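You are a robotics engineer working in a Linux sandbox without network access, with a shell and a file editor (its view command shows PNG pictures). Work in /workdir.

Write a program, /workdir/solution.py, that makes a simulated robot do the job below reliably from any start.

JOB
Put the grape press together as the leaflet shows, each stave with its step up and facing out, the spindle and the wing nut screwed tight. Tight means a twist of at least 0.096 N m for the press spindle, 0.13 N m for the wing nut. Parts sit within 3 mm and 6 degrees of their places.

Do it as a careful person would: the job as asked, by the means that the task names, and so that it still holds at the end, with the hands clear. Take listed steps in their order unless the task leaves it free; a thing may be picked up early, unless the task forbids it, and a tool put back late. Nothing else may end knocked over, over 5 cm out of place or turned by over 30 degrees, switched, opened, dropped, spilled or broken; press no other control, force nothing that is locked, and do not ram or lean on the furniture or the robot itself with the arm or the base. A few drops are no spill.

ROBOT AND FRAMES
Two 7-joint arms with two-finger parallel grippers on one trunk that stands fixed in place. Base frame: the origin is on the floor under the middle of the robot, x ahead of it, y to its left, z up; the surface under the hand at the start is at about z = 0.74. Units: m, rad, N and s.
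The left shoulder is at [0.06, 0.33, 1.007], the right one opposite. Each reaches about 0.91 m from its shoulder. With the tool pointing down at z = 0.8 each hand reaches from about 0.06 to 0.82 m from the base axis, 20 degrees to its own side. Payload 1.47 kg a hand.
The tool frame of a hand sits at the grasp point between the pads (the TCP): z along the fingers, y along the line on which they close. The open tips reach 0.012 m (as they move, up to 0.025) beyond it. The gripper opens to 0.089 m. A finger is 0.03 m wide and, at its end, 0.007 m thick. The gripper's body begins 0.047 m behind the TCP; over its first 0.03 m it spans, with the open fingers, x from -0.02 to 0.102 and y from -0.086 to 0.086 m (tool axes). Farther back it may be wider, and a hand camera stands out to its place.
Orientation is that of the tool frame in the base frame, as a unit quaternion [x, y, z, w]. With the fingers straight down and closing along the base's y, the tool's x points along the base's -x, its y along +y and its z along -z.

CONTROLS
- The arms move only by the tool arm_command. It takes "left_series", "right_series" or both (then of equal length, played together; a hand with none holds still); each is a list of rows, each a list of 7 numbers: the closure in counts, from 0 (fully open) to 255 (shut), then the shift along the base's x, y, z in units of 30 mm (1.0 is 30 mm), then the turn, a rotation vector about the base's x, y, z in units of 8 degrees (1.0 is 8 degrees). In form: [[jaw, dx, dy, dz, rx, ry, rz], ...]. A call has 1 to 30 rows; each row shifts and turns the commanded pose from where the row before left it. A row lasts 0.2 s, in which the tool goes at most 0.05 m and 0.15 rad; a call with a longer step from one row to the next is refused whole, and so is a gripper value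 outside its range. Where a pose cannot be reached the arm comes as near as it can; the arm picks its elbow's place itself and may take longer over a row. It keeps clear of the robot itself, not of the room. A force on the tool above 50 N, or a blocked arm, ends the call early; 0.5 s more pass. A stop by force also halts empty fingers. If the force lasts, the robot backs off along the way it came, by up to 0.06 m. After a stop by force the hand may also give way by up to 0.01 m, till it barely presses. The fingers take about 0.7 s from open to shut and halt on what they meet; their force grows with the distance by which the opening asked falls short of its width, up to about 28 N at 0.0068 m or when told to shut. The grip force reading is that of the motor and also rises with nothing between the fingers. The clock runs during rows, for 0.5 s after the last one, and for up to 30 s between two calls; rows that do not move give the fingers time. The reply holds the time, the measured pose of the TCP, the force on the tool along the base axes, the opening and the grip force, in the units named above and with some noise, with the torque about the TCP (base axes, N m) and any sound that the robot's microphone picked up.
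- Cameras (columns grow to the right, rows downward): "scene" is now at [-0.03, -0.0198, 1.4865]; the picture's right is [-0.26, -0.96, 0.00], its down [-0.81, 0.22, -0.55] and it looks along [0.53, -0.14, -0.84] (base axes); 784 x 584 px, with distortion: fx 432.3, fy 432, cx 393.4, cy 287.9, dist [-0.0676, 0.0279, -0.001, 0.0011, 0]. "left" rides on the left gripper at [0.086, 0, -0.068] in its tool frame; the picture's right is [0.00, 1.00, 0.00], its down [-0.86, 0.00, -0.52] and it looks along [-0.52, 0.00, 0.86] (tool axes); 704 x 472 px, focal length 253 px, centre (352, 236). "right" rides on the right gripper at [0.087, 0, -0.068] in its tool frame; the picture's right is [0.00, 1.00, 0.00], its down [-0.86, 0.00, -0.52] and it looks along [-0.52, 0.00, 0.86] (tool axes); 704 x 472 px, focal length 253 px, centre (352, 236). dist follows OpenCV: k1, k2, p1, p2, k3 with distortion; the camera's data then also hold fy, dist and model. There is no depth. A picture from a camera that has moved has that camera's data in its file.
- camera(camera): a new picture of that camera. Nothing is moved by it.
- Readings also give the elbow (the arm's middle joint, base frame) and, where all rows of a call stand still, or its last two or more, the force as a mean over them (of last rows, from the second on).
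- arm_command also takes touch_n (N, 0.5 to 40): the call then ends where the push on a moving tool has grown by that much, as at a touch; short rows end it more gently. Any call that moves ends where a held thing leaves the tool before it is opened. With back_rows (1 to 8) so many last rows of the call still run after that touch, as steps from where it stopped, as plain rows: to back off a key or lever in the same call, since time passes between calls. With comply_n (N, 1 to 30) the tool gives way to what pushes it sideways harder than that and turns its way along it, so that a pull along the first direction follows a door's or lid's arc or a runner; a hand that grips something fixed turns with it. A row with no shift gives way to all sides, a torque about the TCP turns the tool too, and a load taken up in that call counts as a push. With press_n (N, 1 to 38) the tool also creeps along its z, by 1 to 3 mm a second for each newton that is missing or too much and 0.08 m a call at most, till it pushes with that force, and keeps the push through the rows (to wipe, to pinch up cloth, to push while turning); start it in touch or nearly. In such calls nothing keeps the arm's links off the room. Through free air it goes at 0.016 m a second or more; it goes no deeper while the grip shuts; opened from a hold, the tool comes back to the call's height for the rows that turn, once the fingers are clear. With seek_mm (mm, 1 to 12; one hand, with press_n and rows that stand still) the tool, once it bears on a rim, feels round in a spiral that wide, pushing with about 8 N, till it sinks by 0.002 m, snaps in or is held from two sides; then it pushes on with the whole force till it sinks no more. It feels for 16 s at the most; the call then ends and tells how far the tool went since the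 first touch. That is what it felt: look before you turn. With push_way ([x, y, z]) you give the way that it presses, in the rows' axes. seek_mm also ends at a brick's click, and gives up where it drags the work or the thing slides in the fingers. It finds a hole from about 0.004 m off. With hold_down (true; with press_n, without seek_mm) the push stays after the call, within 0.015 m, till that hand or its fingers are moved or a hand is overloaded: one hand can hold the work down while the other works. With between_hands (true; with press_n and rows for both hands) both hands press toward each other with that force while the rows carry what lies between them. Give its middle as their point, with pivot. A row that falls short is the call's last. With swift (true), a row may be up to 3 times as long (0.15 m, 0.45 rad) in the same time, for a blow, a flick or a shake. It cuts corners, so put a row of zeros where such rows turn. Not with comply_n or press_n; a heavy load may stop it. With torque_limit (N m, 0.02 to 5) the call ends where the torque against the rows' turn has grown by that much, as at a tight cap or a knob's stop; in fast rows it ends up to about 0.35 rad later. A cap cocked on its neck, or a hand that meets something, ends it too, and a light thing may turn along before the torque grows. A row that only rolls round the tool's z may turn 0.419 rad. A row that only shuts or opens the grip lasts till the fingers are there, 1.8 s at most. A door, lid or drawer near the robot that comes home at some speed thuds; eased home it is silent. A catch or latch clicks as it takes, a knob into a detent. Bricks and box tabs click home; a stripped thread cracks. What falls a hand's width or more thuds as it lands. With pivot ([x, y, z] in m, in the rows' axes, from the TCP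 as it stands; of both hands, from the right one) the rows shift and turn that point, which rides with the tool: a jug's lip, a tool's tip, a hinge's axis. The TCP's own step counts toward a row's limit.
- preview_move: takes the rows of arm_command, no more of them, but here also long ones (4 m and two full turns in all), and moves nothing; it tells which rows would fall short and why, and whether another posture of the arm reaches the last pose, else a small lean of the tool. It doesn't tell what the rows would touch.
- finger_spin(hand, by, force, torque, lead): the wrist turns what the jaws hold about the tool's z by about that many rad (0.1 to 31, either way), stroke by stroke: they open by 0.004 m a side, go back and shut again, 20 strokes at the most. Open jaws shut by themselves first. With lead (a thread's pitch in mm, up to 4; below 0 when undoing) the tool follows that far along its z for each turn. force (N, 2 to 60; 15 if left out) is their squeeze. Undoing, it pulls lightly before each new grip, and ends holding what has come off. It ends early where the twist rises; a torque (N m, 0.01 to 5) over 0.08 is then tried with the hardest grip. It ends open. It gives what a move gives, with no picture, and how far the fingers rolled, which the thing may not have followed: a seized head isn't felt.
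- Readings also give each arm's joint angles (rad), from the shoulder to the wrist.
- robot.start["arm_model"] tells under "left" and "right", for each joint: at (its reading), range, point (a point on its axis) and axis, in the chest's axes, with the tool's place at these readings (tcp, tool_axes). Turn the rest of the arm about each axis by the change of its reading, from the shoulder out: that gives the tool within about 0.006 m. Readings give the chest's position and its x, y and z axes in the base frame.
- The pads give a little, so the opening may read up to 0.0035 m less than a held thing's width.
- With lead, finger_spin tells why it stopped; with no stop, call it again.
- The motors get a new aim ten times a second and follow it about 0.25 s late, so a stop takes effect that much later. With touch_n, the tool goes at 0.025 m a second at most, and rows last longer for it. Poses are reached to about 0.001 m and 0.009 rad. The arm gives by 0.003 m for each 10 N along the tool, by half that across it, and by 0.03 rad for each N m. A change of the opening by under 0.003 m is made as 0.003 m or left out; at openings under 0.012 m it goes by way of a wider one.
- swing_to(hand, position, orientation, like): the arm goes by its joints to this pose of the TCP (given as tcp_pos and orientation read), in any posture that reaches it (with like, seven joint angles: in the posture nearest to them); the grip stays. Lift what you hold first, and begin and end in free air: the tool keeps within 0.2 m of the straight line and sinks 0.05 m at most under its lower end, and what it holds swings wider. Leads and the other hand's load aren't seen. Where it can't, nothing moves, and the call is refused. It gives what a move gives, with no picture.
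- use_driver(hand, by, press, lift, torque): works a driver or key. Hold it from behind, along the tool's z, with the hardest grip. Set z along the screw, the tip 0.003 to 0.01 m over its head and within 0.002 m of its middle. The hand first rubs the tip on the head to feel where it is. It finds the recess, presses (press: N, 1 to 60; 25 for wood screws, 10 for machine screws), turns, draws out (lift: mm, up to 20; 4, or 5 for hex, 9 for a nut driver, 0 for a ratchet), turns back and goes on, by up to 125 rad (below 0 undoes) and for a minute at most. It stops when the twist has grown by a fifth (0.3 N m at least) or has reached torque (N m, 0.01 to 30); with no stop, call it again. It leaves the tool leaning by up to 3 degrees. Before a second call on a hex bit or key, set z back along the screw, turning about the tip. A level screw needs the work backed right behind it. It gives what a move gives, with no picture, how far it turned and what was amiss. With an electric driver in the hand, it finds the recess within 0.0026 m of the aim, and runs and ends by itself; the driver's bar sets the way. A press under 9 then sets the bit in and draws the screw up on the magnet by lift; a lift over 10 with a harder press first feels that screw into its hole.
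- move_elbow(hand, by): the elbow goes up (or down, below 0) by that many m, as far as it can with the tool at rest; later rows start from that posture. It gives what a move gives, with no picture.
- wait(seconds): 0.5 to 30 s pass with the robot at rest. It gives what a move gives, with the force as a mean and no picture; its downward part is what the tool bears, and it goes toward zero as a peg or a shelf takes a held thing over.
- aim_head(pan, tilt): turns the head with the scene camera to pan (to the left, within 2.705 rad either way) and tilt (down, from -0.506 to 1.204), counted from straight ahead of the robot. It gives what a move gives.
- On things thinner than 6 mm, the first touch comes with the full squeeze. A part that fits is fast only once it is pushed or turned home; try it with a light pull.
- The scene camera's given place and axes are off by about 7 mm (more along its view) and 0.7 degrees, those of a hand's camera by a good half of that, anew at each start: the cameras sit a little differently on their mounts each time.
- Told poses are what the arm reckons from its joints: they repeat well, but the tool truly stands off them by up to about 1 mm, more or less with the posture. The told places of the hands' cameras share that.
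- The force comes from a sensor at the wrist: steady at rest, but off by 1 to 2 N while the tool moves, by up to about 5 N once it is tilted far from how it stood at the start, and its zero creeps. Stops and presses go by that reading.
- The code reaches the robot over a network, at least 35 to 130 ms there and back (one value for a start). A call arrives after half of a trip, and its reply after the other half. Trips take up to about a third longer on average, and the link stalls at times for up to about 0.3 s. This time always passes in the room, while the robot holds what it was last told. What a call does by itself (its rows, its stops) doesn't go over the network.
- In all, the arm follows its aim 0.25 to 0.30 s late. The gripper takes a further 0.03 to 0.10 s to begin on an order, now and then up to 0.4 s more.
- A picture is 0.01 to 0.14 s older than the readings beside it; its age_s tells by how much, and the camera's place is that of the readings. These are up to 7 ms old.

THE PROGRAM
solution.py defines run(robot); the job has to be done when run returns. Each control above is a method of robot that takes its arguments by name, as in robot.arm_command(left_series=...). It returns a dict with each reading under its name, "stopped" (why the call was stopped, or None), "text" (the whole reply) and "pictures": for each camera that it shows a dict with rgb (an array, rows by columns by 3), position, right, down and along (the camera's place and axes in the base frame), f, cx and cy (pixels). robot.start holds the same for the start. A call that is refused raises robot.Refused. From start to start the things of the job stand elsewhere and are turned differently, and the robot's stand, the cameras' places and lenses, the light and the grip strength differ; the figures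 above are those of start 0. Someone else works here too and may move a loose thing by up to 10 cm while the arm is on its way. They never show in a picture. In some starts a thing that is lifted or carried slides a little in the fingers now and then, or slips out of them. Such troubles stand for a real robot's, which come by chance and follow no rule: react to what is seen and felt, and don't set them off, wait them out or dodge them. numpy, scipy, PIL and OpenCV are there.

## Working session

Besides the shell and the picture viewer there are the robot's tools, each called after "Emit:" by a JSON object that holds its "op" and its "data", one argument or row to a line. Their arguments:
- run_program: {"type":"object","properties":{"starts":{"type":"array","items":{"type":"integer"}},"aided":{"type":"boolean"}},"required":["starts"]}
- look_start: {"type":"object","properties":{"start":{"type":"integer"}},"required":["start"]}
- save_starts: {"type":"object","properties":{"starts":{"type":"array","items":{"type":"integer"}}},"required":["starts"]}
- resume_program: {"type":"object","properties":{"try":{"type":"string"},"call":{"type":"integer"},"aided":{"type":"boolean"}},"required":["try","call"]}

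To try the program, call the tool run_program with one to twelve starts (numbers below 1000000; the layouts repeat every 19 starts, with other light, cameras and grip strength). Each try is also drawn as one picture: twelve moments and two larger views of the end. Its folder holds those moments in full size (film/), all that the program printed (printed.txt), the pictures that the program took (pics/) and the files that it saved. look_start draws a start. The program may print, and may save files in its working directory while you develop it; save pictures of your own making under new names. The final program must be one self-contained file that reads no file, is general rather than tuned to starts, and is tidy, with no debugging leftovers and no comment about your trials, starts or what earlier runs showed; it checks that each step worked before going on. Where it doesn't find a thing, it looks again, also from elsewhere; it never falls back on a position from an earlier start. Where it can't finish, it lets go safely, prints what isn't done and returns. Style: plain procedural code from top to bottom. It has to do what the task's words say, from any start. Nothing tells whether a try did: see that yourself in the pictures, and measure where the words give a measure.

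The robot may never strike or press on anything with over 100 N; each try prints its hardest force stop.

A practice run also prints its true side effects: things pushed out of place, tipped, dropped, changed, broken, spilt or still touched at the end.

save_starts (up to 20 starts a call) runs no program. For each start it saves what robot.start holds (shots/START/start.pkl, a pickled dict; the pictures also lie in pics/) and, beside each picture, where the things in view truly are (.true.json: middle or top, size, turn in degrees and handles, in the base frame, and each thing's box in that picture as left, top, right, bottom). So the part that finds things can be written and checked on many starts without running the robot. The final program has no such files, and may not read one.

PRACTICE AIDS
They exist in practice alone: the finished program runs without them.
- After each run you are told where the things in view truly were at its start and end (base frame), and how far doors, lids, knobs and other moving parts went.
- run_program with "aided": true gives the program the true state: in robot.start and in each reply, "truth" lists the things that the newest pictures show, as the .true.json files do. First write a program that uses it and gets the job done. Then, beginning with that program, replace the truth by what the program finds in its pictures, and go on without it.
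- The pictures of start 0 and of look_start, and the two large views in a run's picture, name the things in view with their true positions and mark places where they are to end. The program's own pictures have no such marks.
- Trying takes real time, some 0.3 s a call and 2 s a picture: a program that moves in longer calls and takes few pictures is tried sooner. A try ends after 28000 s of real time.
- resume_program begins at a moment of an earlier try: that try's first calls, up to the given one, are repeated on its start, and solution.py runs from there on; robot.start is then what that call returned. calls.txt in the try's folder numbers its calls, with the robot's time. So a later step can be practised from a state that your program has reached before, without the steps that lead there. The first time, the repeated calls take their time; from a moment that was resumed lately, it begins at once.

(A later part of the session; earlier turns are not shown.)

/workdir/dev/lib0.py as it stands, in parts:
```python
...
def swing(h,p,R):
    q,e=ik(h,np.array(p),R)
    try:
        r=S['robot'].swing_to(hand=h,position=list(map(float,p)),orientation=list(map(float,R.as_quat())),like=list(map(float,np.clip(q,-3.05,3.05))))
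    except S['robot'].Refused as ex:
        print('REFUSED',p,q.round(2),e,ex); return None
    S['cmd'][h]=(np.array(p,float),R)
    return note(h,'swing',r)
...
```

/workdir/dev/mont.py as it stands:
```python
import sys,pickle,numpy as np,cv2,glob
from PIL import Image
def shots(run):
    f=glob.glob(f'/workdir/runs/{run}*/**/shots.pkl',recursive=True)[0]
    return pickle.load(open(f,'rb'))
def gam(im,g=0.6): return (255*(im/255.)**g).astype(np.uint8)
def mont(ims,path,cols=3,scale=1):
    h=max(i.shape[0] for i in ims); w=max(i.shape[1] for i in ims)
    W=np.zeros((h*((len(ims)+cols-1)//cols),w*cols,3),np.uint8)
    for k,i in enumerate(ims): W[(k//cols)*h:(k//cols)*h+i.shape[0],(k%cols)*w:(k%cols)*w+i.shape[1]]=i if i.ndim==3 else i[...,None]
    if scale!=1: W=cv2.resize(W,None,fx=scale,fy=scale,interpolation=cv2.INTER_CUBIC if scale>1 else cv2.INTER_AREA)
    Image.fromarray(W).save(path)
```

View /workdir/pics/a.png

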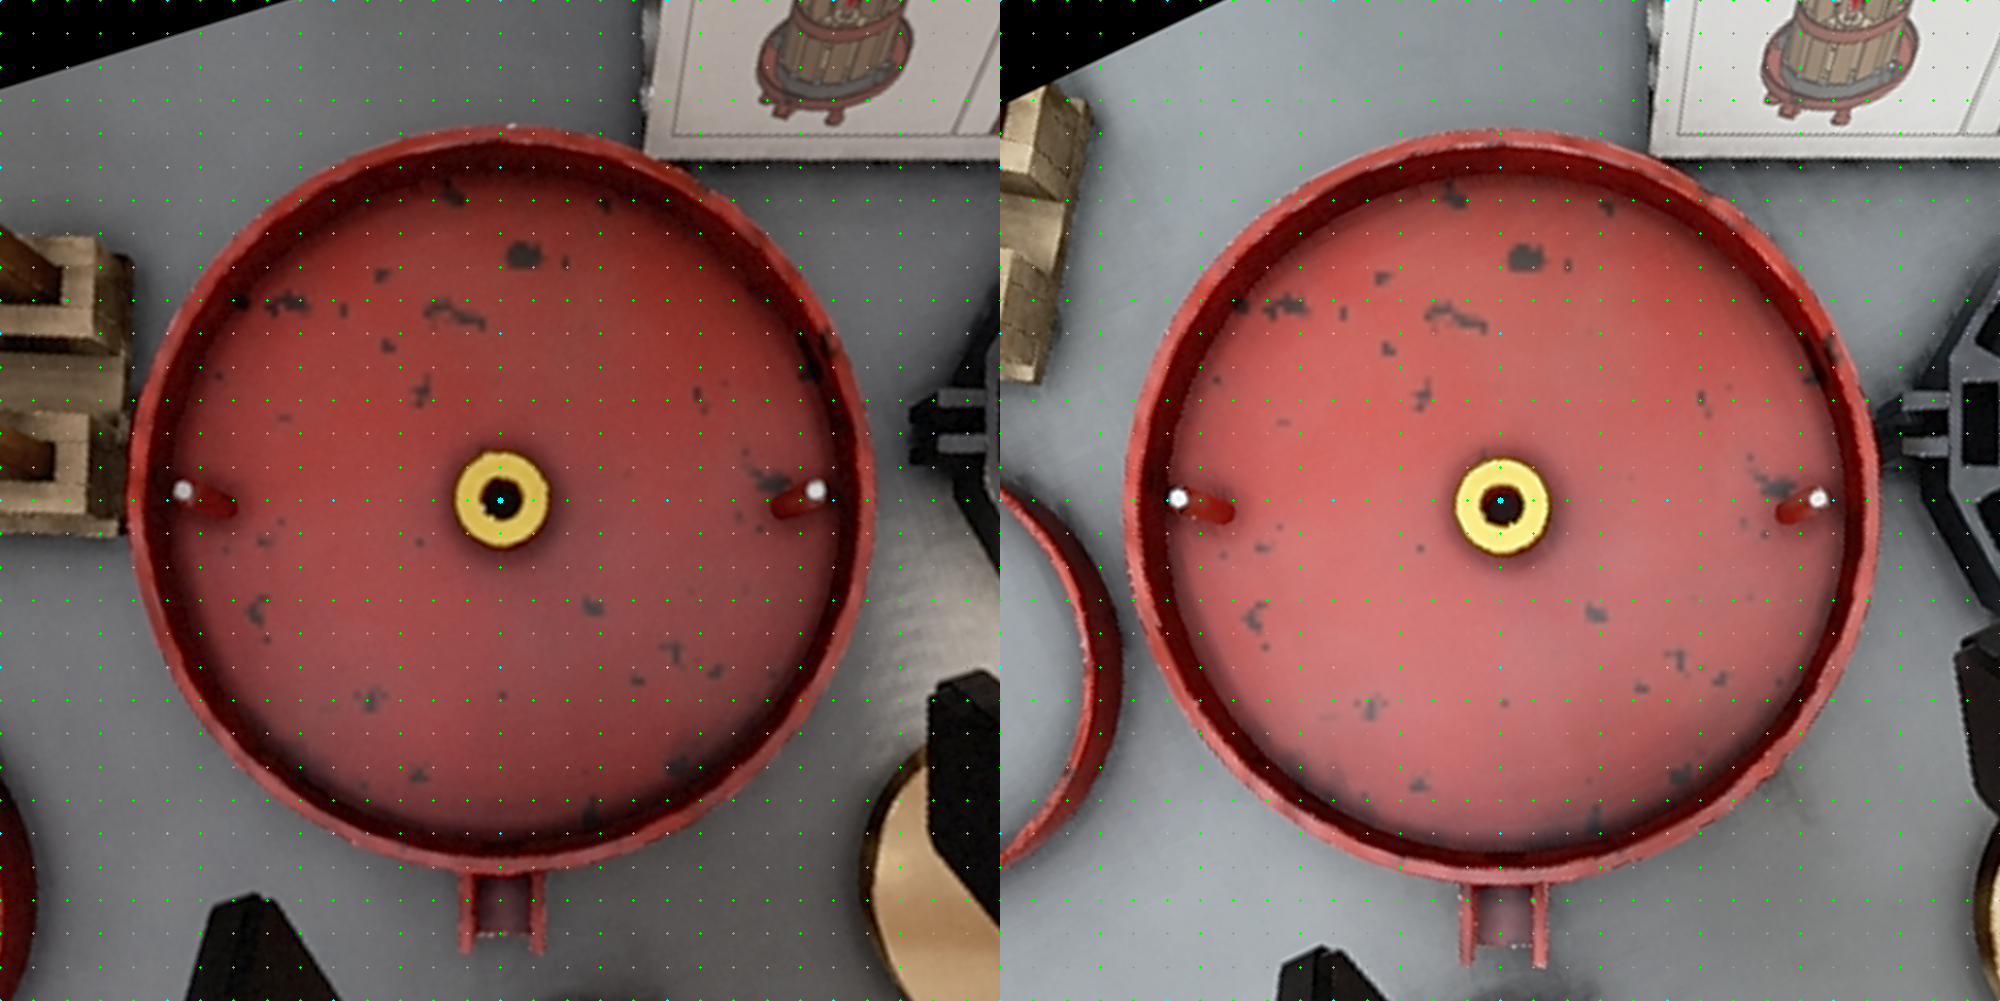

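```bash
cd /workdir; mkdir -p src; cat > src/10_head.py <<'EOF'
"""Puts the grape press together in the order of its leaflet.

Parts are found by fitting their edges in the pictures of the hand cameras, and are set in by feel.
Lengths are in metres and angles in degrees. A pose is a 4 x 4 matrix in the base frame; a part's own
frame lies in the middle of its underside, with z up.
"""
import cv2
import numpy as np
from scipy.spatial.transform import Rotation

robot = None
state = {}


class Trouble(Exception):
    """A step went wrong."""


# ---------------------------------------------------------------- poses

def pose_of(place=(0, 0, 0), yaw=0.0, pitch=0.0, roll=0.0):
    pose = np.eye(4)
    pose[:3, :3] = Rotation.from_euler("ZYX", [yaw, pitch, roll], degrees=True).as_matrix()
    pose[:3, 3] = place
    return pose


def nudge(step):
    """The pose for a shift and a rotation vector, six numbers in all."""
    pose = pose_of(step[:3])
    pose[:3, :3] = Rotation.from_rotvec(step[3:]).as_matrix()
    return pose


def shifted(pose, x=0.0, y=0.0, z=0.0):
    return pose_of((x, y, z)) @ pose


def carry(pose, points):
    return np.asarray(points, float) @ pose[:3, :3].T + pose[:3, 3]


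def inverse(pose):
    return np.linalg.inv(pose)


def yaw_of(pose):
    return np.degrees(np.arctan2(pose[1, 0], pose[0, 0]))


def tilt_of(pose):
    return np.degrees(np.arccos(min(1.0, abs(pose[2, 2]))))


def wrap(angle, period=360.0):
    return (angle + period / 2) % period - period / 2


def heading(angle):
    return np.array([np.cos(np.radians(angle)), np.sin(np.radians(angle)), 0.0])


def apart(a, b):
    """The level distance between two poses."""
    return np.linalg.norm(a[:2, 3] - b[:2, 3])


EOF
cat > src/20_shapes.py <<'EOF'
# ---------------------------------------------------------------- shapes of the parts

def polygon(apothem, sides=0, x=0.0, y=0.0, turn=0.0):
    """Corners of a regular polygon with a side facing along x; without a number of sides, of a circle."""
    sides = sides or max(12, int(apothem * 3000))
    angles = (np.arange(sides) + 0.5) * 2 * np.pi / sides + np.radians(turn)
    return np.c_[np.cos(angles), np.sin(angles)] * apothem / np.cos(np.pi / sides) + [x, y]


def rectangle(x0, x1, y0, y1, turn=0.0):
    return np.array([[x0, y0], [x1, y0], [x1, y1], [x0, y1]]) @ pose_of(yaw=turn)[:2, :2].T


def line(a, b):
    """Samples of a straight edge: rows of a point and the direction there."""
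    a, b = np.array(a, float), np.array(b, float)
    length = np.linalg.norm(b - a)
    count = max(1, int(length / 0.002))
    along = (np.arange(count)[:, None] + 1) / (count + 1)
    return np.c_[a + along * (b - a), np.tile((b - a) / length, (count, 1))]


def outline(corners, z):
    return np.vstack([line([*a, z], [*b, z]) for a, b in zip(corners, np.roll(corners, -1, axis=0))])


def ring(radius, z, sides=0, **where):
    return outline(polygon(radius, sides, **where), z)


def prism(corners, z0, z1):
    """A convex solid: rows of an outward normal and its offset."""
    sides = np.roll(corners, -1, axis=0) - corners
    normals = np.c_[sides[:, 1], -sides[:, 0]] / np.linalg.norm(sides, axis=1)[:, None]
    walls = np.c_[normals, np.zeros(len(corners)), (normals * corners).sum(1)]
    return np.vstack([walls, [0, 0, 1, z1], [0, 0, -1, -z0]])


def cylinder(radius, z0, z1):
    return prism(polygon(radius, 16), z0, z1)


def shape(edges, solids=(), yaws=(0,), **facts):
    """A part: its edges, a thinned set of them for searching, and the solids that can hide them."""
    thinned = [edge[np.linspace(0, len(edge) - 1, min(len(edge), 28)).astype(int)] for edge in edges]
    return dict(edges=np.vstack(edges), sparse=np.vstack(thinned), groups=edges, solids=list(solids), yaws=list(yaws), **facts)


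def moved(pose, edges):
    return np.c_[carry(pose, edges[:, :3]), edges[:, 3:] @ pose[:3, :3].T]


def moved_solids(pose, solids):
    result = []
    for solid in solids:
        normals = solid[:, :3] @ pose[:3, :3].T
        result.append(np.c_[normals, solid[:, 3] + normals @ pose[:3, 3]])
    return result


BASE = shape(
    [ring(0.1116, 0.056, 24), ring(0.1066, 0.056, 24), ring(0.0138, 0.056), ring(0.0068, 0.056),
     ring(0.0024, 0.0695, y=0.0892), ring(0.0024, 0.0695, y=-0.0892)],
    yaws=range(-90, 90, 2), name="press base")

EOF
cat > src/30_vision.py <<'EOF'

# ---------------------------------------------------------------- seeing

def tip_depth(width):
    """How far the fingertips reach beyond the TCP at this opening."""
    return np.sqrt(0.055 ** 2 - (width / 2 - 0.009) ** 2) - 0.030


def finger_solids(width):
    tip, half = tip_depth(width), width / 2
    solids = [prism(rectangle(-0.03, 0.04, -0.1, 0.1), -0.1, -0.045)]
    for turn in (0, 180):
        solids.append(prism(rectangle(-0.018, 0.018, half - 0.0005, half + 0.011, turn), -0.06, tip + 0.002))
        solids.append(prism(rectangle(-0.020, 0.020, half - 0.0005, half + 0.020, turn), -0.06, tip - 0.014))
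        solids.append(prism(rectangle(-0.022, 0.022, half - 0.0005, 0.1, turn), -0.06, tip - 0.040))
    return solids


def told_camera(picture):
    pose = pose_of(picture["position"])
    pose[:3, :3] = Rotation.from_matrix(np.c_[picture["right"], picture["down"], picture["along"]]).as_matrix()
    return pose


def make_view(hand, picture, width):
    image = 255 * (np.asarray(picture["rgb"], np.float32) / 255) ** 0.7
    told = told_camera(picture)
    tool = told @ inverse(state[hand]["camera"])
    return dict(hand=hand, image=cv2.GaussianBlur(image, (0, 0), 0.6), told=told, tool=tool,
                f=picture["f"], centre=np.array([picture["cx"] - 0.5, picture["cy"] - 0.5]),
                solids=moved_solids(tool, finger_solids(width)))


def camera_of(view):
    return view["told"] @ nudge(state[view["hand"]]["mount"])


def project(view, points):
    local = carry(inverse(camera_of(view)), points)
    return local[..., :2] / np.maximum(local[..., 2:], 0.005) * view["f"] + view["centre"]


def project_edges(view, points, directions):
    """Pixels of edge samples, and the edges' unit normals in the picture."""
    pixels = project(view, points)
    along = project(view, points + directions * 1e-4) - pixels
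    return pixels, along[..., ::-1] * [1, -1] / (np.linalg.norm(along, axis=-1, keepdims=True) + 1e-9)


def in_picture(view, pixels):
    return ((pixels > 5) & (pixels < np.array(view["image"].shape[1::-1]) - 6)).all(-1)


def hidden(view, points, solids):
    """Which points have one of the solids between them and the camera."""
    rays = camera_of(view)[:3, 3] - points
    result = np.zeros(len(points), bool)
    for solid in solids:
        slope = rays @ solid[:, :3].T + 1e-12
        crossing = (solid[:, 3] - 0.0004 - points @ solid[:, :3].T) / slope
        enter = np.where(slope < 0, crossing, 0).max(1)
        leave = np.where(slope > 0, crossing, 1).min(1)
        result |= enter < leave
    return result


def edge_field(view):
    """Per pixel, the direction of the edge as a doubled angle, with a length near 1 on any clear edge."""
    if "field" not in view:
        gx, gy = (cv2.Sobel(view["image"], cv2.CV_32F, *order) / 8 for order in ((1, 0), (0, 1)))
        xx, yy, xy = (gx * gx).sum(2), (gy * gy).sum(2), (gx * gy).sum(2)
        scale = (xx + yy + cv2.GaussianBlur(xx + yy, (0, 0), 2)) / 2 + 25
        view["field"] = cv2.GaussianBlur(np.dstack([(xx - yy) / scale, 2 * xy / scale]), (0, 0), 0.8)
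    return view["field"]


def edge_scores(view, part, yaw, places):
    """How well the picture agrees with the part's edges, for each of the places."""
    middle = pose_of(np.median(places, axis=0), yaw)
    edges = moved(pose_of(yaw=yaw), part["sparse"])
    edges = edges[~hidden(view, edges[:, :3] + middle[:3, 3], moved_solids(middle, part["solids"]))]
    field, scores = edge_field(view), []
    for chunk in np.array_split(places, len(places) // 2000 + 1):
        pixels, normals = project_edges(view, chunk[:, None] + edges[:, :3], edges[:, 3:])
        inside = in_picture(view, pixels)
        at = np.rint(pixels * inside[..., None]).astype(int)
        seen = field[at[..., 1], at[..., 0]]
        nx, ny = normals[..., 0], normals[..., 1]
        scores.append(((seen[..., 0] * (nx * nx - ny * ny) + seen[..., 1] * 2 * nx * ny) * inside).mean(1))
    return np.concatenate(scores)


def grid(centre, span, step):
    xs = np.arange(-round(span / step), round(span / step) + 1) * step
    return np.stack(np.meshgrid(xs, xs, [0.0]), -1).reshape(-1, 3) + centre


def search(view, part, places, yaws):
    """The best of these places and yaws for the part, and its score."""
    scores = np.array([edge_scores(view, part, yaw, places) for yaw in yaws])
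    turn, place = np.unravel_index(scores.argmax(), scores.shape)
    return pose_of(places[place], yaws[turn]), scores.max()


def match(view, part, pose, reach, solids=()):
    """Pairs the part's visible edge samples with edges of the picture up to reach pixels away."""
    edges = moved(pose, part["edges"])
    pixels, normals = project_edges(view, edges[:, :3], edges[:, 3:])
    blocking = [*view["solids"], *moved_solids(pose, part["solids"]), *solids]
    visible = in_picture(view, pixels) & ~hidden(view, edges[:, :3], blocking)
    points, pixels, normals = part["edges"][visible, :3], pixels[visible], normals[visible]
    if not len(points):
        return dict(view=view, points=points, pixels=pixels, normals=normals, visible=0, close=0)
    steps = np.arange(-reach - 0.5, reach + 0.51, 0.25)
    probes = (pixels[:, None] + normals[:, None] * steps[:, None]).astype(np.float32)
    colours = cv2.remap(view["image"], probes[..., 0], probes[..., 1], cv2.INTER_CUBIC)
    contrast, steps = np.linalg.norm(colours[:, 4:] - colours[:, :-4], axis=2), steps[2:-2]
    before, here, after = contrast[:, :-2], contrast[:, 1:-1], contrast[:, 2:]
    worth = np.sqrt(here) * (here >= before) * (here > after) * (here > 5) * np.exp(-0.5 * (steps[1:-1] / reach) ** 2)
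    best = np.arange(len(points)), worth.argmax(1)
    a, b, c = before[best], here[best], after[best]
    offsets = steps[1:-1][best[1]] + 0.125 * (a - c) / np.minimum(a - 2 * b + c, -1e-6)
    found = worth[best] > 0
    return dict(view=view, points=points[found], pixels=(pixels + normals * offsets[:, None])[found],
                normals=normals[found], visible=len(points), close=int((found & (abs(offsets) < 0.8)).sum()))


def solve(matches, start, change, slack, tolerance, tune=False):
    """Refines the change of a pose, and with tune the camera's mount, to bring the edges onto their matches."""
    arm = state[matches[0]["view"]["hand"]]
    weight = 1 / np.r_[slack, MOUNT_SLACK if tune else [1e-9] * 6] ** 2
    for _ in range(5):
        pose = start @ nudge(change)
        normal, gradient = np.diag(weight), weight * np.r_[change, arm["mount"] * tune]
        for found in matches:
            view, points, normals = found["view"], found["points"], found["normals"]
            to_camera = inverse(camera_of(view)) @ pose
            local = carry(to_camera, points)
            flat = local[:, :2] / local[:, 2:]
            error = ((flat * view["f"] + view["centre"] - found["pixels"]) * normals).sum(1)
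            pull = np.c_[normals, -(normals * flat).sum(1)] * view["f"] / local[:, 2:]
            own = pull @ to_camera[:3, :3]
            rows = np.c_[own, np.cross(points, own), -pull, -np.cross(local, pull)]
            trust = 1 / (1 + (error / tolerance) ** 2) / 0.6 ** 2
            normal += rows.T @ (rows * trust[:, None])
            gradient += rows.T @ (error * trust)
        step = -np.linalg.solve(normal, gradient)
        change = change + step[:6]
        if tune:
            arm["mount"] = arm["mount"] + step[6:]
    return change


def fit(views, part, start, slack, solids=(), tune=False, reaches=(3, 2, 1.5, 1.5)):
    """Fits the part to the views. Gives its pose and the share of its visible edges that were seen there."""
    change = np.zeros(6)
    for reach in reaches:
        matches = [match(view, part, start @ nudge(change), reach, solids) for view in views]
        change = solve(matches, start, change, slack, reach / 4, tune)
    pose = start @ nudge(change)
    matches = [match(view, part, pose, 1.5, solids) for view in views]
    return pose, sum(m["close"] for m in matches) / max(30, sum(m["visible"] for m in matches))


MOUNT_SLACK = [0.004] * 3 + [0.01] * 3
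LYING = [0.005, 0.005, 0.0003, 1e-5, 1e-5, 0.05]
FREE = [0.01] * 3 + [0.05] * 3

EOF
cat > dev/t.py <<'EOF'
import sys,glob,pickle,json,time
sys.path.insert(0,'/workdir/dev')
from mont import shots,gam,mont
exec(''.join(open(f).read() for f in sorted(glob.glob('/workdir/src/*.py')) if not f.endswith('99_hook.py')))
np.set_printoptions(suppress=True,linewidth=170,precision=2)
CAM=pose_of([0.0865,0,-0.068]); _a=np.arcsin(0.5185); CAM[:3,:3]=np.array([[0,1,0],[-np.cos(_a),0,-np.sin(_a)],[-np.sin(_a),0,np.cos(_a)]]).T
def load(run):
    s=shots(run)
    for h in ('left','right'):
        cs=[c for c in s if c['hand']==h]
        if not cs: continue
        Ts=[]
        for c in cs:
            T=pose_of(c['tcp']); T[:3,:3]=Rotation.from_quat(c['quat']).as_matrix(); Ts.append(inverse(T)@told_camera(c))
        T=np.median(Ts,0); T[:3,:3]=Rotation.from_matrix(T[:3,:3]).as_matrix()
        state[h]=dict(camera=T,mount=np.zeros(6))
    V=[]
    for c in s:
        if c['hand']=='scene': continue
        v=make_view(c['hand'],c,c['w']); v['name']=c['name']; v['rgb']=c['rgb']; V.append(v)
    return V,s[0].get('T')
def show(v,part,pose,half=None,k=4,solids=(),found=True):
    e=moved(pose,part['edges']); px=project(v,e[:,:3])
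    vis=in_picture(v,px)&~hidden(v,e[:,:3],[*v['solids'],*moved_solids(pose,part['solids']),*solids])
    q=px[vis] if vis.any() else px
    c=(q.min(0)+q.max(0))/2; half=half or int((q.max(0)-q.min(0)).max()/2+10)
    x0,y0=int(c[0]-half),int(c[1]-half); 
    if k is None or k>20: k=(k or 500)/(2*half)
    M=np.array([[k,0,-k*x0],[0,k,-k*y0]],float)
    im=cv2.warpAffine(gam(v['rgb'],0.6),M,(int(2*half*k),int(2*half*k)),flags=cv2.INTER_CUBIC)
    for p in px[vis]: cv2.circle(im,(int(round((p[0]-x0)*k*8)),int(round((p[1]-y0)*k*8))),8,(0,255,0),-1,cv2.LINE_AA,3)
    return im
def residuals(items,part):
    """items: (view,pose,mount,solids). Per edge group: offset along the level normal and in z (mm)."""
    for gi,g in enumerate(part['groups']):
        A=[];b=[];nv=0;nc=0
        sub=dict(part,edges=g)
        for v,pose,mount,sol in items:
            state[v['hand']]['mount']=mount
            m=match(v,sub,pose,2,sol); nv+=m['visible']; nc+=m['close']
            if not len(m['points']): continue
            idx=[np.argmin(abs(g[:,:3]-p).sum(1)) for p in m['points']]; t=g[idx,3:]
            n=np.c_[t[:,1],-t[:,0],0*t[:,0]]; z=np.tile([0,0,1.],(len(t),1))
            if abs(t[0,2])>0.9: n=np.tile([1.,0,0],(len(t),1)); z=np.tile([0,1.,0],(len(t),1))
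            f=lambda d:((project(v,carry(pose,m['points']+d))-m['pixels'])*m['normals']).sum(1)
            e=f(0); A.append(np.c_[f(n*1e-3)-e,f(z*1e-3)-e]); b.append(-e)
        if not A: print(gi,'none'); continue
        A=np.vstack(A); b=np.concatenate(b); x=np.zeros(2)
        for _ in range(20):
            w=1/(1+((A@x-b)/0.4)**2); x=np.linalg.solve(A.T@(A*w[:,None])+np.eye(2)*1e-1,A.T@(b*w))
        print(gi,'p0',g[0,:3]*1000,'out,z',x,'n',len(b),'vis',nv,'close %.2f'%(nc/max(nv,1)),'mad %.2f'%np.median(abs(A@x-b)))
RUNS=['013_start19','013_start21']+['014_start%d'%k for k in (0,9,26,30,35,41)]
EOF
cat > dev/t1.py <<'EOF'
exec(open('/workdir/dev/t.py').read())
out={}; items=[]
def calib(views,guess):
    ms=[]
    for v in views:
        p,s=search(v,BASE,grid(guess[:3,3],0.016,0.001),[yaw_of(guess)])
        p,q=fit([v],BASE,p,FREE); ms.append(match(v,BASE,p,1.5))
    sl=[0.02,0.02,0.01,1e-5,1e-5,0.1]
    ch=solve(ms,guess,np.zeros(6),sl,10,True); ch=solve(ms,guess,ch,sl,1,True)
    return fit(views,BASE,guess@nudge(ch),sl,tune=True,reaches=(2,1.5,1.5))
for run in RUNS:
    V,T=load(run); b=[t for t in T if t['name']=='press base'][0]
    guess=pose_of(np.r_[np.array(b['centre'][:2])+0.0125*heading(b['yaw']+90)[:2],0.74],b['yaw']+90)
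    for h in ('right','left'):
        vs=[v for v in V if v['hand']==h and v['name'].startswith('cal')]
        for name,sub in (('all',range(8)),('a',(0,1,2,7)),('b',(3,4,5,6))):
            state[h]['mount']=np.zeros(6); t=time.time()
            p,q=calib([vs[i] for i in sub],guess)
            print(run,h,name,(p[:3,3]-guess[:3,3])*1000,'%.2f q%.2f'%(yaw_of(p)-yaw_of(guess),q),state[h]['mount']*1000,'%.1fs'%(time.time()-t))
            if name=='all':
                out[run,h]=(state[h]['mount'].copy(),p); items+=[(v,p,state[h]['mount'].copy(),()) for v in vs]
                print('    ',np.array([(fit([v],BASE,p,LYING)[0][:2,3]-p[:2,3])*1000 for v in vs]).ravel().round(1))
pickle.dump(out,open('dev/cal.pkl','wb'))
residuals(items,BASE)
EOF
python3 dev/t1.py
```

```text
013_start19 right all [ 1.34 -1.2  -1.8 ] -1.41 q0.53 [  4.42   3.69   0.65  11.61 -25.05   0.84] 0.6s
     [-0.7 -0.5  0.7  0.2  0.6  0.1  0.8  1.6 -0.7  0.4  0.6 -0.6  0.1  0.2 -0.2 -0. ]
013_start19 right a [ 0.36 -1.77  1.9 ] -3.39 q0.57 [  9.12   5.98  -2.88  12.95 -48.72  49.97] 0.2s
013_start19 right b [ 3.15  0.72 -9.47] -0.26 q0.52 [-0.34 -3.6   7.07 -5.01 -8.95 -6.32] 0.2s
013_start19 left all [2.25 1.16 0.  ] 0.24 q0.83 [ 2.34 -0.44 -0.37 -0.42  1.13 -3.5 ] 0.7s
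     [-0.  -0.3  0.3 -0.1 -0.5 -0.3  0.1  0.5 -0.3  0.7  0.   0.4  0.  -0.1  0.1 -0.1]
013_start19 left a [ 1.94  0.68 -0.92] -0.08 q0.87 [ 2.81 -1.16  0.77 -1.94 -1.62  1.26] 0.2s
013_start19 left b [2.21 1.57 1.02] 0.32 q0.85 [ 2.62 -0.11 -1.18 -0.24  0.57 -4.4 ] 0.2s
013_start21 right all [ 0.09 -0.19 -0.78] 0.01 q0.82 [ 1.39 -0.59 -1.89 -3.38  5.82 -3.12] 0.6s
     [ 0.2  0.2  0.2  0.2  0.  -0.2 -0.1 -0.1 -0.5 -0.2 -0.  -0.2  0.2  0.2  0.   0.1]
013_start21 right a [ 0.2  -0.23 -1.01] -0.37 q0.85 [ 2.4  -1.45 -1.47 -6.49  1.43  2.98] 0.2s
013_start21 right b [-0.04 -0.32 -0.21] 0.04 q0.83 [ 1.48 -0.3  -2.38 -3.06  6.05 -4.45] 0.2s
013_start21 left all [ 4.06 -0.01 -1.66] 1.26 q0.55 [  0.79   5.87   1.99  18.76  -0.95 -11.9 ] 0.6s
     [-0.7  0.6  1.1  0.5 -1.8 -0.6  0.2  0.1 -0.1 -0.7  1.  -1.4 -1.1  0.9 -0.2  0. ]
013_start21 left a [ 3.86 -0.69  4.28] 0.55 q0.57 [-0.27  6.15 -5.5  10.83 -1.09  0.2 ] 0.2s
013_start21 left b [ 5.03 -1.31 -6.31] 0.33 q0.62 [ 1.35  4.62  6.49 20.72 -2.82 -8.63] 0.2s
014_start0 right all [ 2.41 -1.13  2.46] -0.71 q0.52 [-4.96  7.22 -2.96 20.42 13.47 10.92] 0.6s
     [-0.1  0.2  0.  -0.1  0.3 -1.3  0.3 -0.4 -0.3 -0.4  0.1  0.3 -0.3  0.4 -0.6 -0.6]
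014_start0 right a [ 2.43 -0.73  4.63] -0.31 q0.59 [  2.3    9.54  -4.78  26.51 -14.03  -6.61] 0.2s
014_start0 right b [ 4.96 -0.42 -8.63] -1.04 q0.51 [-4.54  1.85  9.01 16.21  6.8  17.54] 0.2s
014_start0 left all [0.51 0.78 1.34] -0.10 q0.80 [ 1.38  0.58 -6.4   2.77 -4.51  3.51] 0.7s
     [-0.1  0.2  0.2  0.2 -0.5 -0.   0.1  0.2 -0.4  0.6  0.2  0.6 -0.1 -0.3  0.1  0.5]
014_start0 left a [-0.32  0.17  5.23] -1.91 q0.62 [  3.26  -1.34  -7.4  -10.97 -10.41  30.31] 0.2s
014_start0 left b [-0.27  0.86  4.67] -0.35 q0.69 [ 1.77 -0.34 -9.26 -7.78 -4.88  5.18] 0.2s
014_start9 right all [-0.29 -0.96  0.65] -0.17 q0.83 [-0.52  1.79  3.15 -0.14  0.07  1.24] 0.6s
     [ 0.2 -0.3 -0.1  0.2  0.2 -0.3 -0.4  0.1 -0.1 -0.1 -0.2  0.1  0.1  0.2  0.1  0.1]
014_start9 right a [-0.06 -1.03 -0.41] -0.09 q0.85 [-0.83  1.06  4.32 -1.47  1.04  0.68] 0.2s
014_start9 right b [-0.42 -0.88  1.05] -0.06 q0.85 [-0.44  1.64  2.58 -0.85  0.17  0.01] 0.2s
014_start9 left all [ 0.   -1.18  0.57] -0.16 q0.82 [-2.31  3.81 -1.3  -5.89 -1.51  0.18] 0.7s
     [ 0.  -0.3  0.1 -0.2 -0.3 -0.1  0.2  0.2 -0.2  0.3 -0.2  0.   0.1 -0.2  0.2  0.1]
014_start9 left a [-0.11 -1.41 -0.21] -0.49 q0.83 [-1.93  2.88 -0.38 -7.9  -3.74  4.86] 0.2s
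014_start9 left b [-0.14 -0.99  1.26] -0.15 q0.83 [-2.23  3.71 -2.13 -7.74 -1.25 -0.99] 0.2s
014_start26 right all [0.81 0.28 0.83] 0.04 q0.80 [-1.16 -3.25  2.18  1.39  4.99  0.35] 0.6s
     [ 0.4  0.5 -0.9  0.6  0.1 -1.  -0.3 -0.2 -0.6  0.5  0.  -0.3 -0.5  0.3 -0.4 -0.1]
014_start26 right a [1.22 0.82 5.24] 0.49 q0.71 [ -6.01  -7.45  -2.92 -17.04  18.94   8.96] 0.2s
014_start26 right b [2.42 0.45 1.46] 0.60 q0.56 [  4.8    3.88  -0.06  23.19 -10.29 -15.26] 0.2s
014_start26 left all [ 0.4   0.47 -0.92] -0.30 q0.62 [-0.87  3.36  2.27 -3.37 -4.53 -5.83] 0.6s
     [-0.2 -0.2 -0.2 -1.  -0.6 -0.8  0.3 -0.2 -0.8 -0.1  0.9 -1.6 -0.6  1.1 -0.4  0.2]
014_start26 left a [0.7  0.69 2.14] 0.32 q0.67 [-1.4   4.43 -0.83 -2.25 -4.33 -7.71] 0.2s
014_start26 left b [ 2.07 -0.71 -8.21] 0.11 q0.66 [-2.21  0.3   9.   -6.46 -1.74  0.19] 0.2s
014_start30 right all [ 0.98 -0.75 -2.38] -0.34 q0.61 [ 1.12  6.34  6.31 11.21 -4.96 -0.24] 0.6s
     [ 1.  -0.7 -1.9  0.7  1.  -0.9  0.3  0.1  0.1 -0.1 -0.6 -0.  -0.7 -0.9 -1.1  0.6]
014_start30 right a [ 0.85 -0.74 -3.23] 0.41 q0.60 [  3.2    9.99   6.07  24.03 -10.2   -8.43] 0.2s
014_start30 right b [ 1.13 -1.07 -2.03] -0.37 q0.64 [  2.38   6.41   6.61  10.61 -10.84  -1.25] 0.2s
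014_start30 left all [-0.21 -1.43  0.46] 0.03 q0.83 [ 3.72  1.53  0.95  6.28 -5.19 -2.12] 0.6s
     [ 0.2 -0.6  0.2  0.2  0.1 -0.1  0.   0.2 -0.1  0.6 -0.1 -0.   0.1 -0.2 -0.   0.1]
014_start30 left a [-0.05 -1.57 -0.33] 0.30 q0.85 [ 3.09  0.67  1.81  4.22 -3.02 -6.06] 0.2s
014_start30 left b [-0.36 -1.28  1.03] -0.07 q0.84 [ 4.09  1.71  0.47  5.94 -6.49 -1.73] 0.2s
014_start35 right all [1.15 0.58 0.28] 0.05 q0.53 [ -0.35   8.45   1.45  17.76 -12.93   3.11] 0.6s
     [-1.1 -0.2 -1.8 -0.2 -0.  -0.1  1.6 -0.4  0.  -0.   0.5 -0.4  0.   0.   0.1 -0.6]
014_start35 right a [ 0.03  0.63 -2.39] -1.08 q0.63 [  3.29   5.76   6.    12.14 -26.7   16.02] 0.2s
014_start35 right b [ 3.09  1.42 -4.06] -0.21 q0.55 [-4.31  2.91  5.83  8.83  1.06 -0.6 ] 0.2s
014_start35 left all [-2.32 -0.15  0.3 ] 0.14 q0.76 [-2.66 -0.55 -4.46 -3.19  4.1  -8.75] 0.6s
     [-0.2 -0.3  0.4 -0.3 -0.2 -0.2  0.2  0.6  0.   0.2 -0.   0.2 -0.  -0.1  0.  -0.1]
014_start35 left a [-2.51 -0.58  0.07] -0.24 q0.79 [-1.96 -2.44 -4.01 -9.41  0.74 -3.64] 0.2s
014_start35 left b [-2.19  0.09  0.36] 0.20 q0.81 [ -2.53  -0.18  -4.65  -1.51   4.09 -10.22] 0.2s
014_start41 right all [0.75 0.06 0.74] -0.26 q0.82 [2.48 0.47 3.01 4.19 1.8  9.48] 0.6s
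     [ 0.4  0.3 -0.4  0.2  0.1 -0.6 -0.3 -0.3 -0.4 -0.1 -0.2 -0.3  0.1  0.2 -0.1  0.3]
014_start41 right a [ 0.86  0.04 -0.34] -0.25 q0.84 [ 2.46 -0.87  4.22  1.12  1.99  8.47] 0.2s
014_start41 right b [ 0.59 -0.02  1.31] -0.19 q0.83 [2.55 0.6  2.5  3.87 1.39 9.55] 0.2s
014_start41 left all [-0.43  1.27 -0.32] -0.14 q0.82 [-0.3  -0.69  0.34 -2.44 12.31  2.09] 0.6s
     [ 0.1 -0.2  0.   0.1  0.1 -0.1 -0.1  0.1 -0.1  0.2 -0.   0.1  0.1 -0.1  0.1 -0.1]
014_start41 left a [-0.33  1.26 -0.43] -0.08 q0.82 [-0.29 -1.29  0.57 -4.61 12.43  0.95] 0.2s
014_start41 left b [-0.49  1.37 -0.14] -0.15 q0.84 [-0.29 -0.66  0.13 -2.55 11.93  2.73] 0.2s
0 p0 [111.09  16.58  56.  ] out,z [-0.11  0.11] n 37207 vis 38914 close 0.70 mad 0.46
1 p0 [106.12  15.84  56.  ] out,z [ 0.3  -0.38] n 37323 vis 39327 close 0.69 mad 0.45
2 p0 [13.64  2.11 56.  ] out,z [-0.01  0.1 ] n 5149 vis 5248 close 0.79 mad 0.38
3 p0 [ 6.47  2.1  56.  ] out,z [-0.4   0.28] n 2474 vis 2560 close 0.64 mad 0.43
4 p0 [ 2.08 90.4  69.5 ] out,z [0.02 0.09] n 1379 vis 1443 close 0.72 mad 0.41
5 p0 [  2.08 -88.    69.5 ] out,z [-0.01  0.13] n 1418 vis 1475 close 0.73 mad 0.42
```

```bash
cd /workdir; cat > dev/t2.py <<'EOF'
exec(open('/workdir/dev/t.py').read())
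cal=pickle.load(open('dev/cal.pkl','rb')); run='014_start9'; V,T=load(run); h='right'
state[h]['mount'],p=cal[run,h]
vs=[v for v in V if v['hand']==h and v['name'].startswith('cal')]
mont([show(vs[i],BASE,p,k=950) for i in (1,4)],'pics/a.png',2)
EOF
python3 dev/t2.py
```

```text
(no output)
```

View /workdir/pics/a.png

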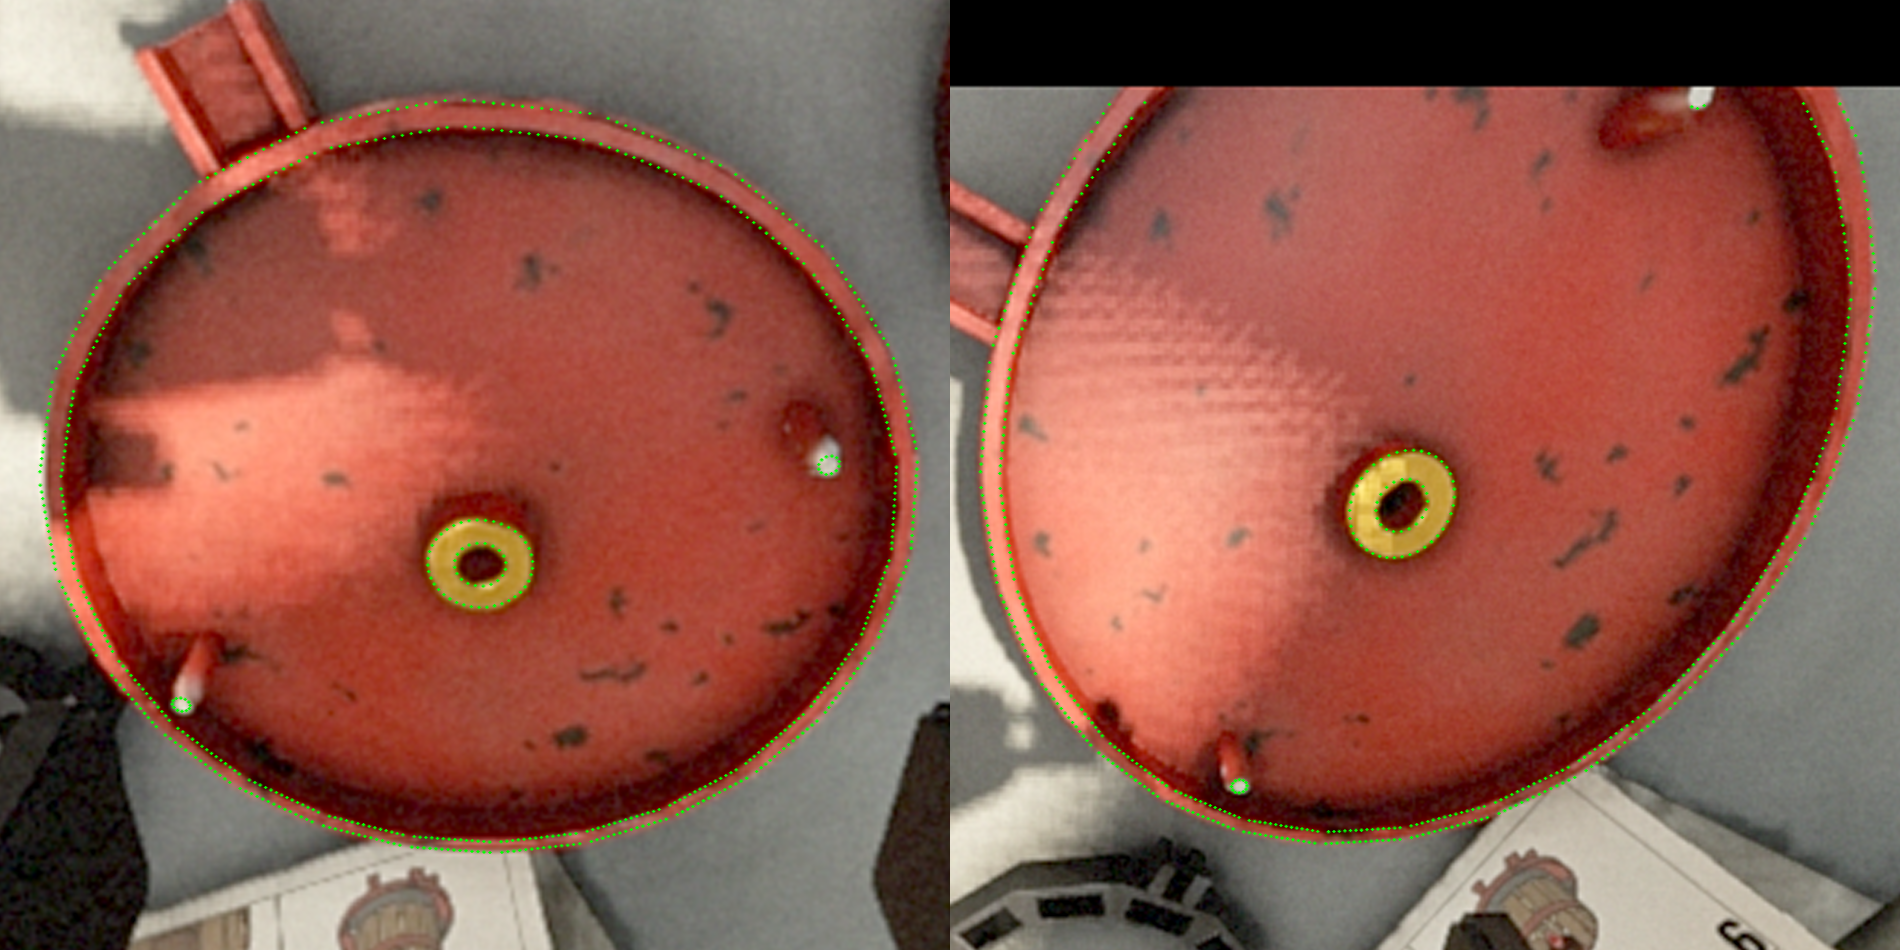

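```bash
cd /workdir; cat >> dev/t.py <<'EOF'
def profile(items,r,z,solids=(),reach=2.5,bins=180):
    part=shape([ring(r,z,bins)],solids); A=[];B=[]
    for v,pose,mount,sol in items:
        state[v['hand']]['mount']=mount; m=match(v,part,pose,reach,sol)
        if not len(m['points']): continue
        c=inverse(pose)@camera_of(v); d=np.c_[(m['pixels']-v['centre'])/v['f'],np.ones(len(m['pixels']))]@c[:3,:3].T
        P=c[:3,3]+d*((z-c[2,3])/d[:,2])[:,None]; A.append(np.arctan2(P[:,1],P[:,0])); B.append(np.hypot(P[:,0],P[:,1]))
    A=np.concatenate(A);B=np.concatenate(B); k=np.round(A/2/np.pi*bins).astype(int)%bins
    pr=np.array([np.median(B[k==i]) if (k==i).any() else np.nan for i in range(bins)]); pr[np.isnan(pr)]=np.nanmean(pr)
    F=np.fft.rfft(pr-pr.mean())/bins*2; top=np.argsort(-abs(F))[:3]
    print('mean %.2f'%(pr.mean()*1e3),[(int(n),round(abs(F[n])*1e3,2),round(-np.degrees(np.angle(F[n]))/max(n,1),1)) for n in top],'min %.2f max %.2f'%(pr.min()*1e3,pr.max()*1e3))
    return pr
EOF
cat > dev/t2.py <<'EOF'
exec(open('/workdir/dev/t.py').read())
cal=pickle.load(open('dev/cal.pkl','rb')); items=[]
for run,h in (('014_start9','right'),('014_start9','left'),('014_start41','left'),('014_start41','right'),('013_start21','right')):
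    V,T=load(run); m,p=cal[run,h]
    items+=[(v,p,m,()) for v in V if v['hand']==h and v['name'].startswith('cal')]
for r in (0.112,0.107,0.0138,0.0066): profile(items,r,0.056,bins=180 if r>0.1 else 48)
EOF
python3 dev/t2.py
```

```text
mean 111.85 [(4, np.float64(0.13), np.float64(-3.1)), (5, np.float64(0.1), np.float64(-17.0)), (2, np.float64(0.08), np.float64(-50.5))] min 111.40 max 112.44
mean 107.03 [(2, np.float64(0.12), np.float64(-76.7)), (3, np.float64(0.08), np.float64(45.6)), (48, np.float64(0.07), np.float64(0.1))] min 106.65 max 107.93
mean 13.79 [(1, np.float64(0.13), np.float64(-30.5)), (2, np.float64(0.08), np.float64(9.7)), (3, np.float64(0.03), np.float64(-45.4))] min 13.52 max 14.03
mean 6.26 [(1, np.float64(0.15), np.float64(-39.7)), (2, np.float64(0.13), np.float64(-88.7)), (3, np.float64(0.05), np.float64(-59.6))] min 5.99 max 6.63
```

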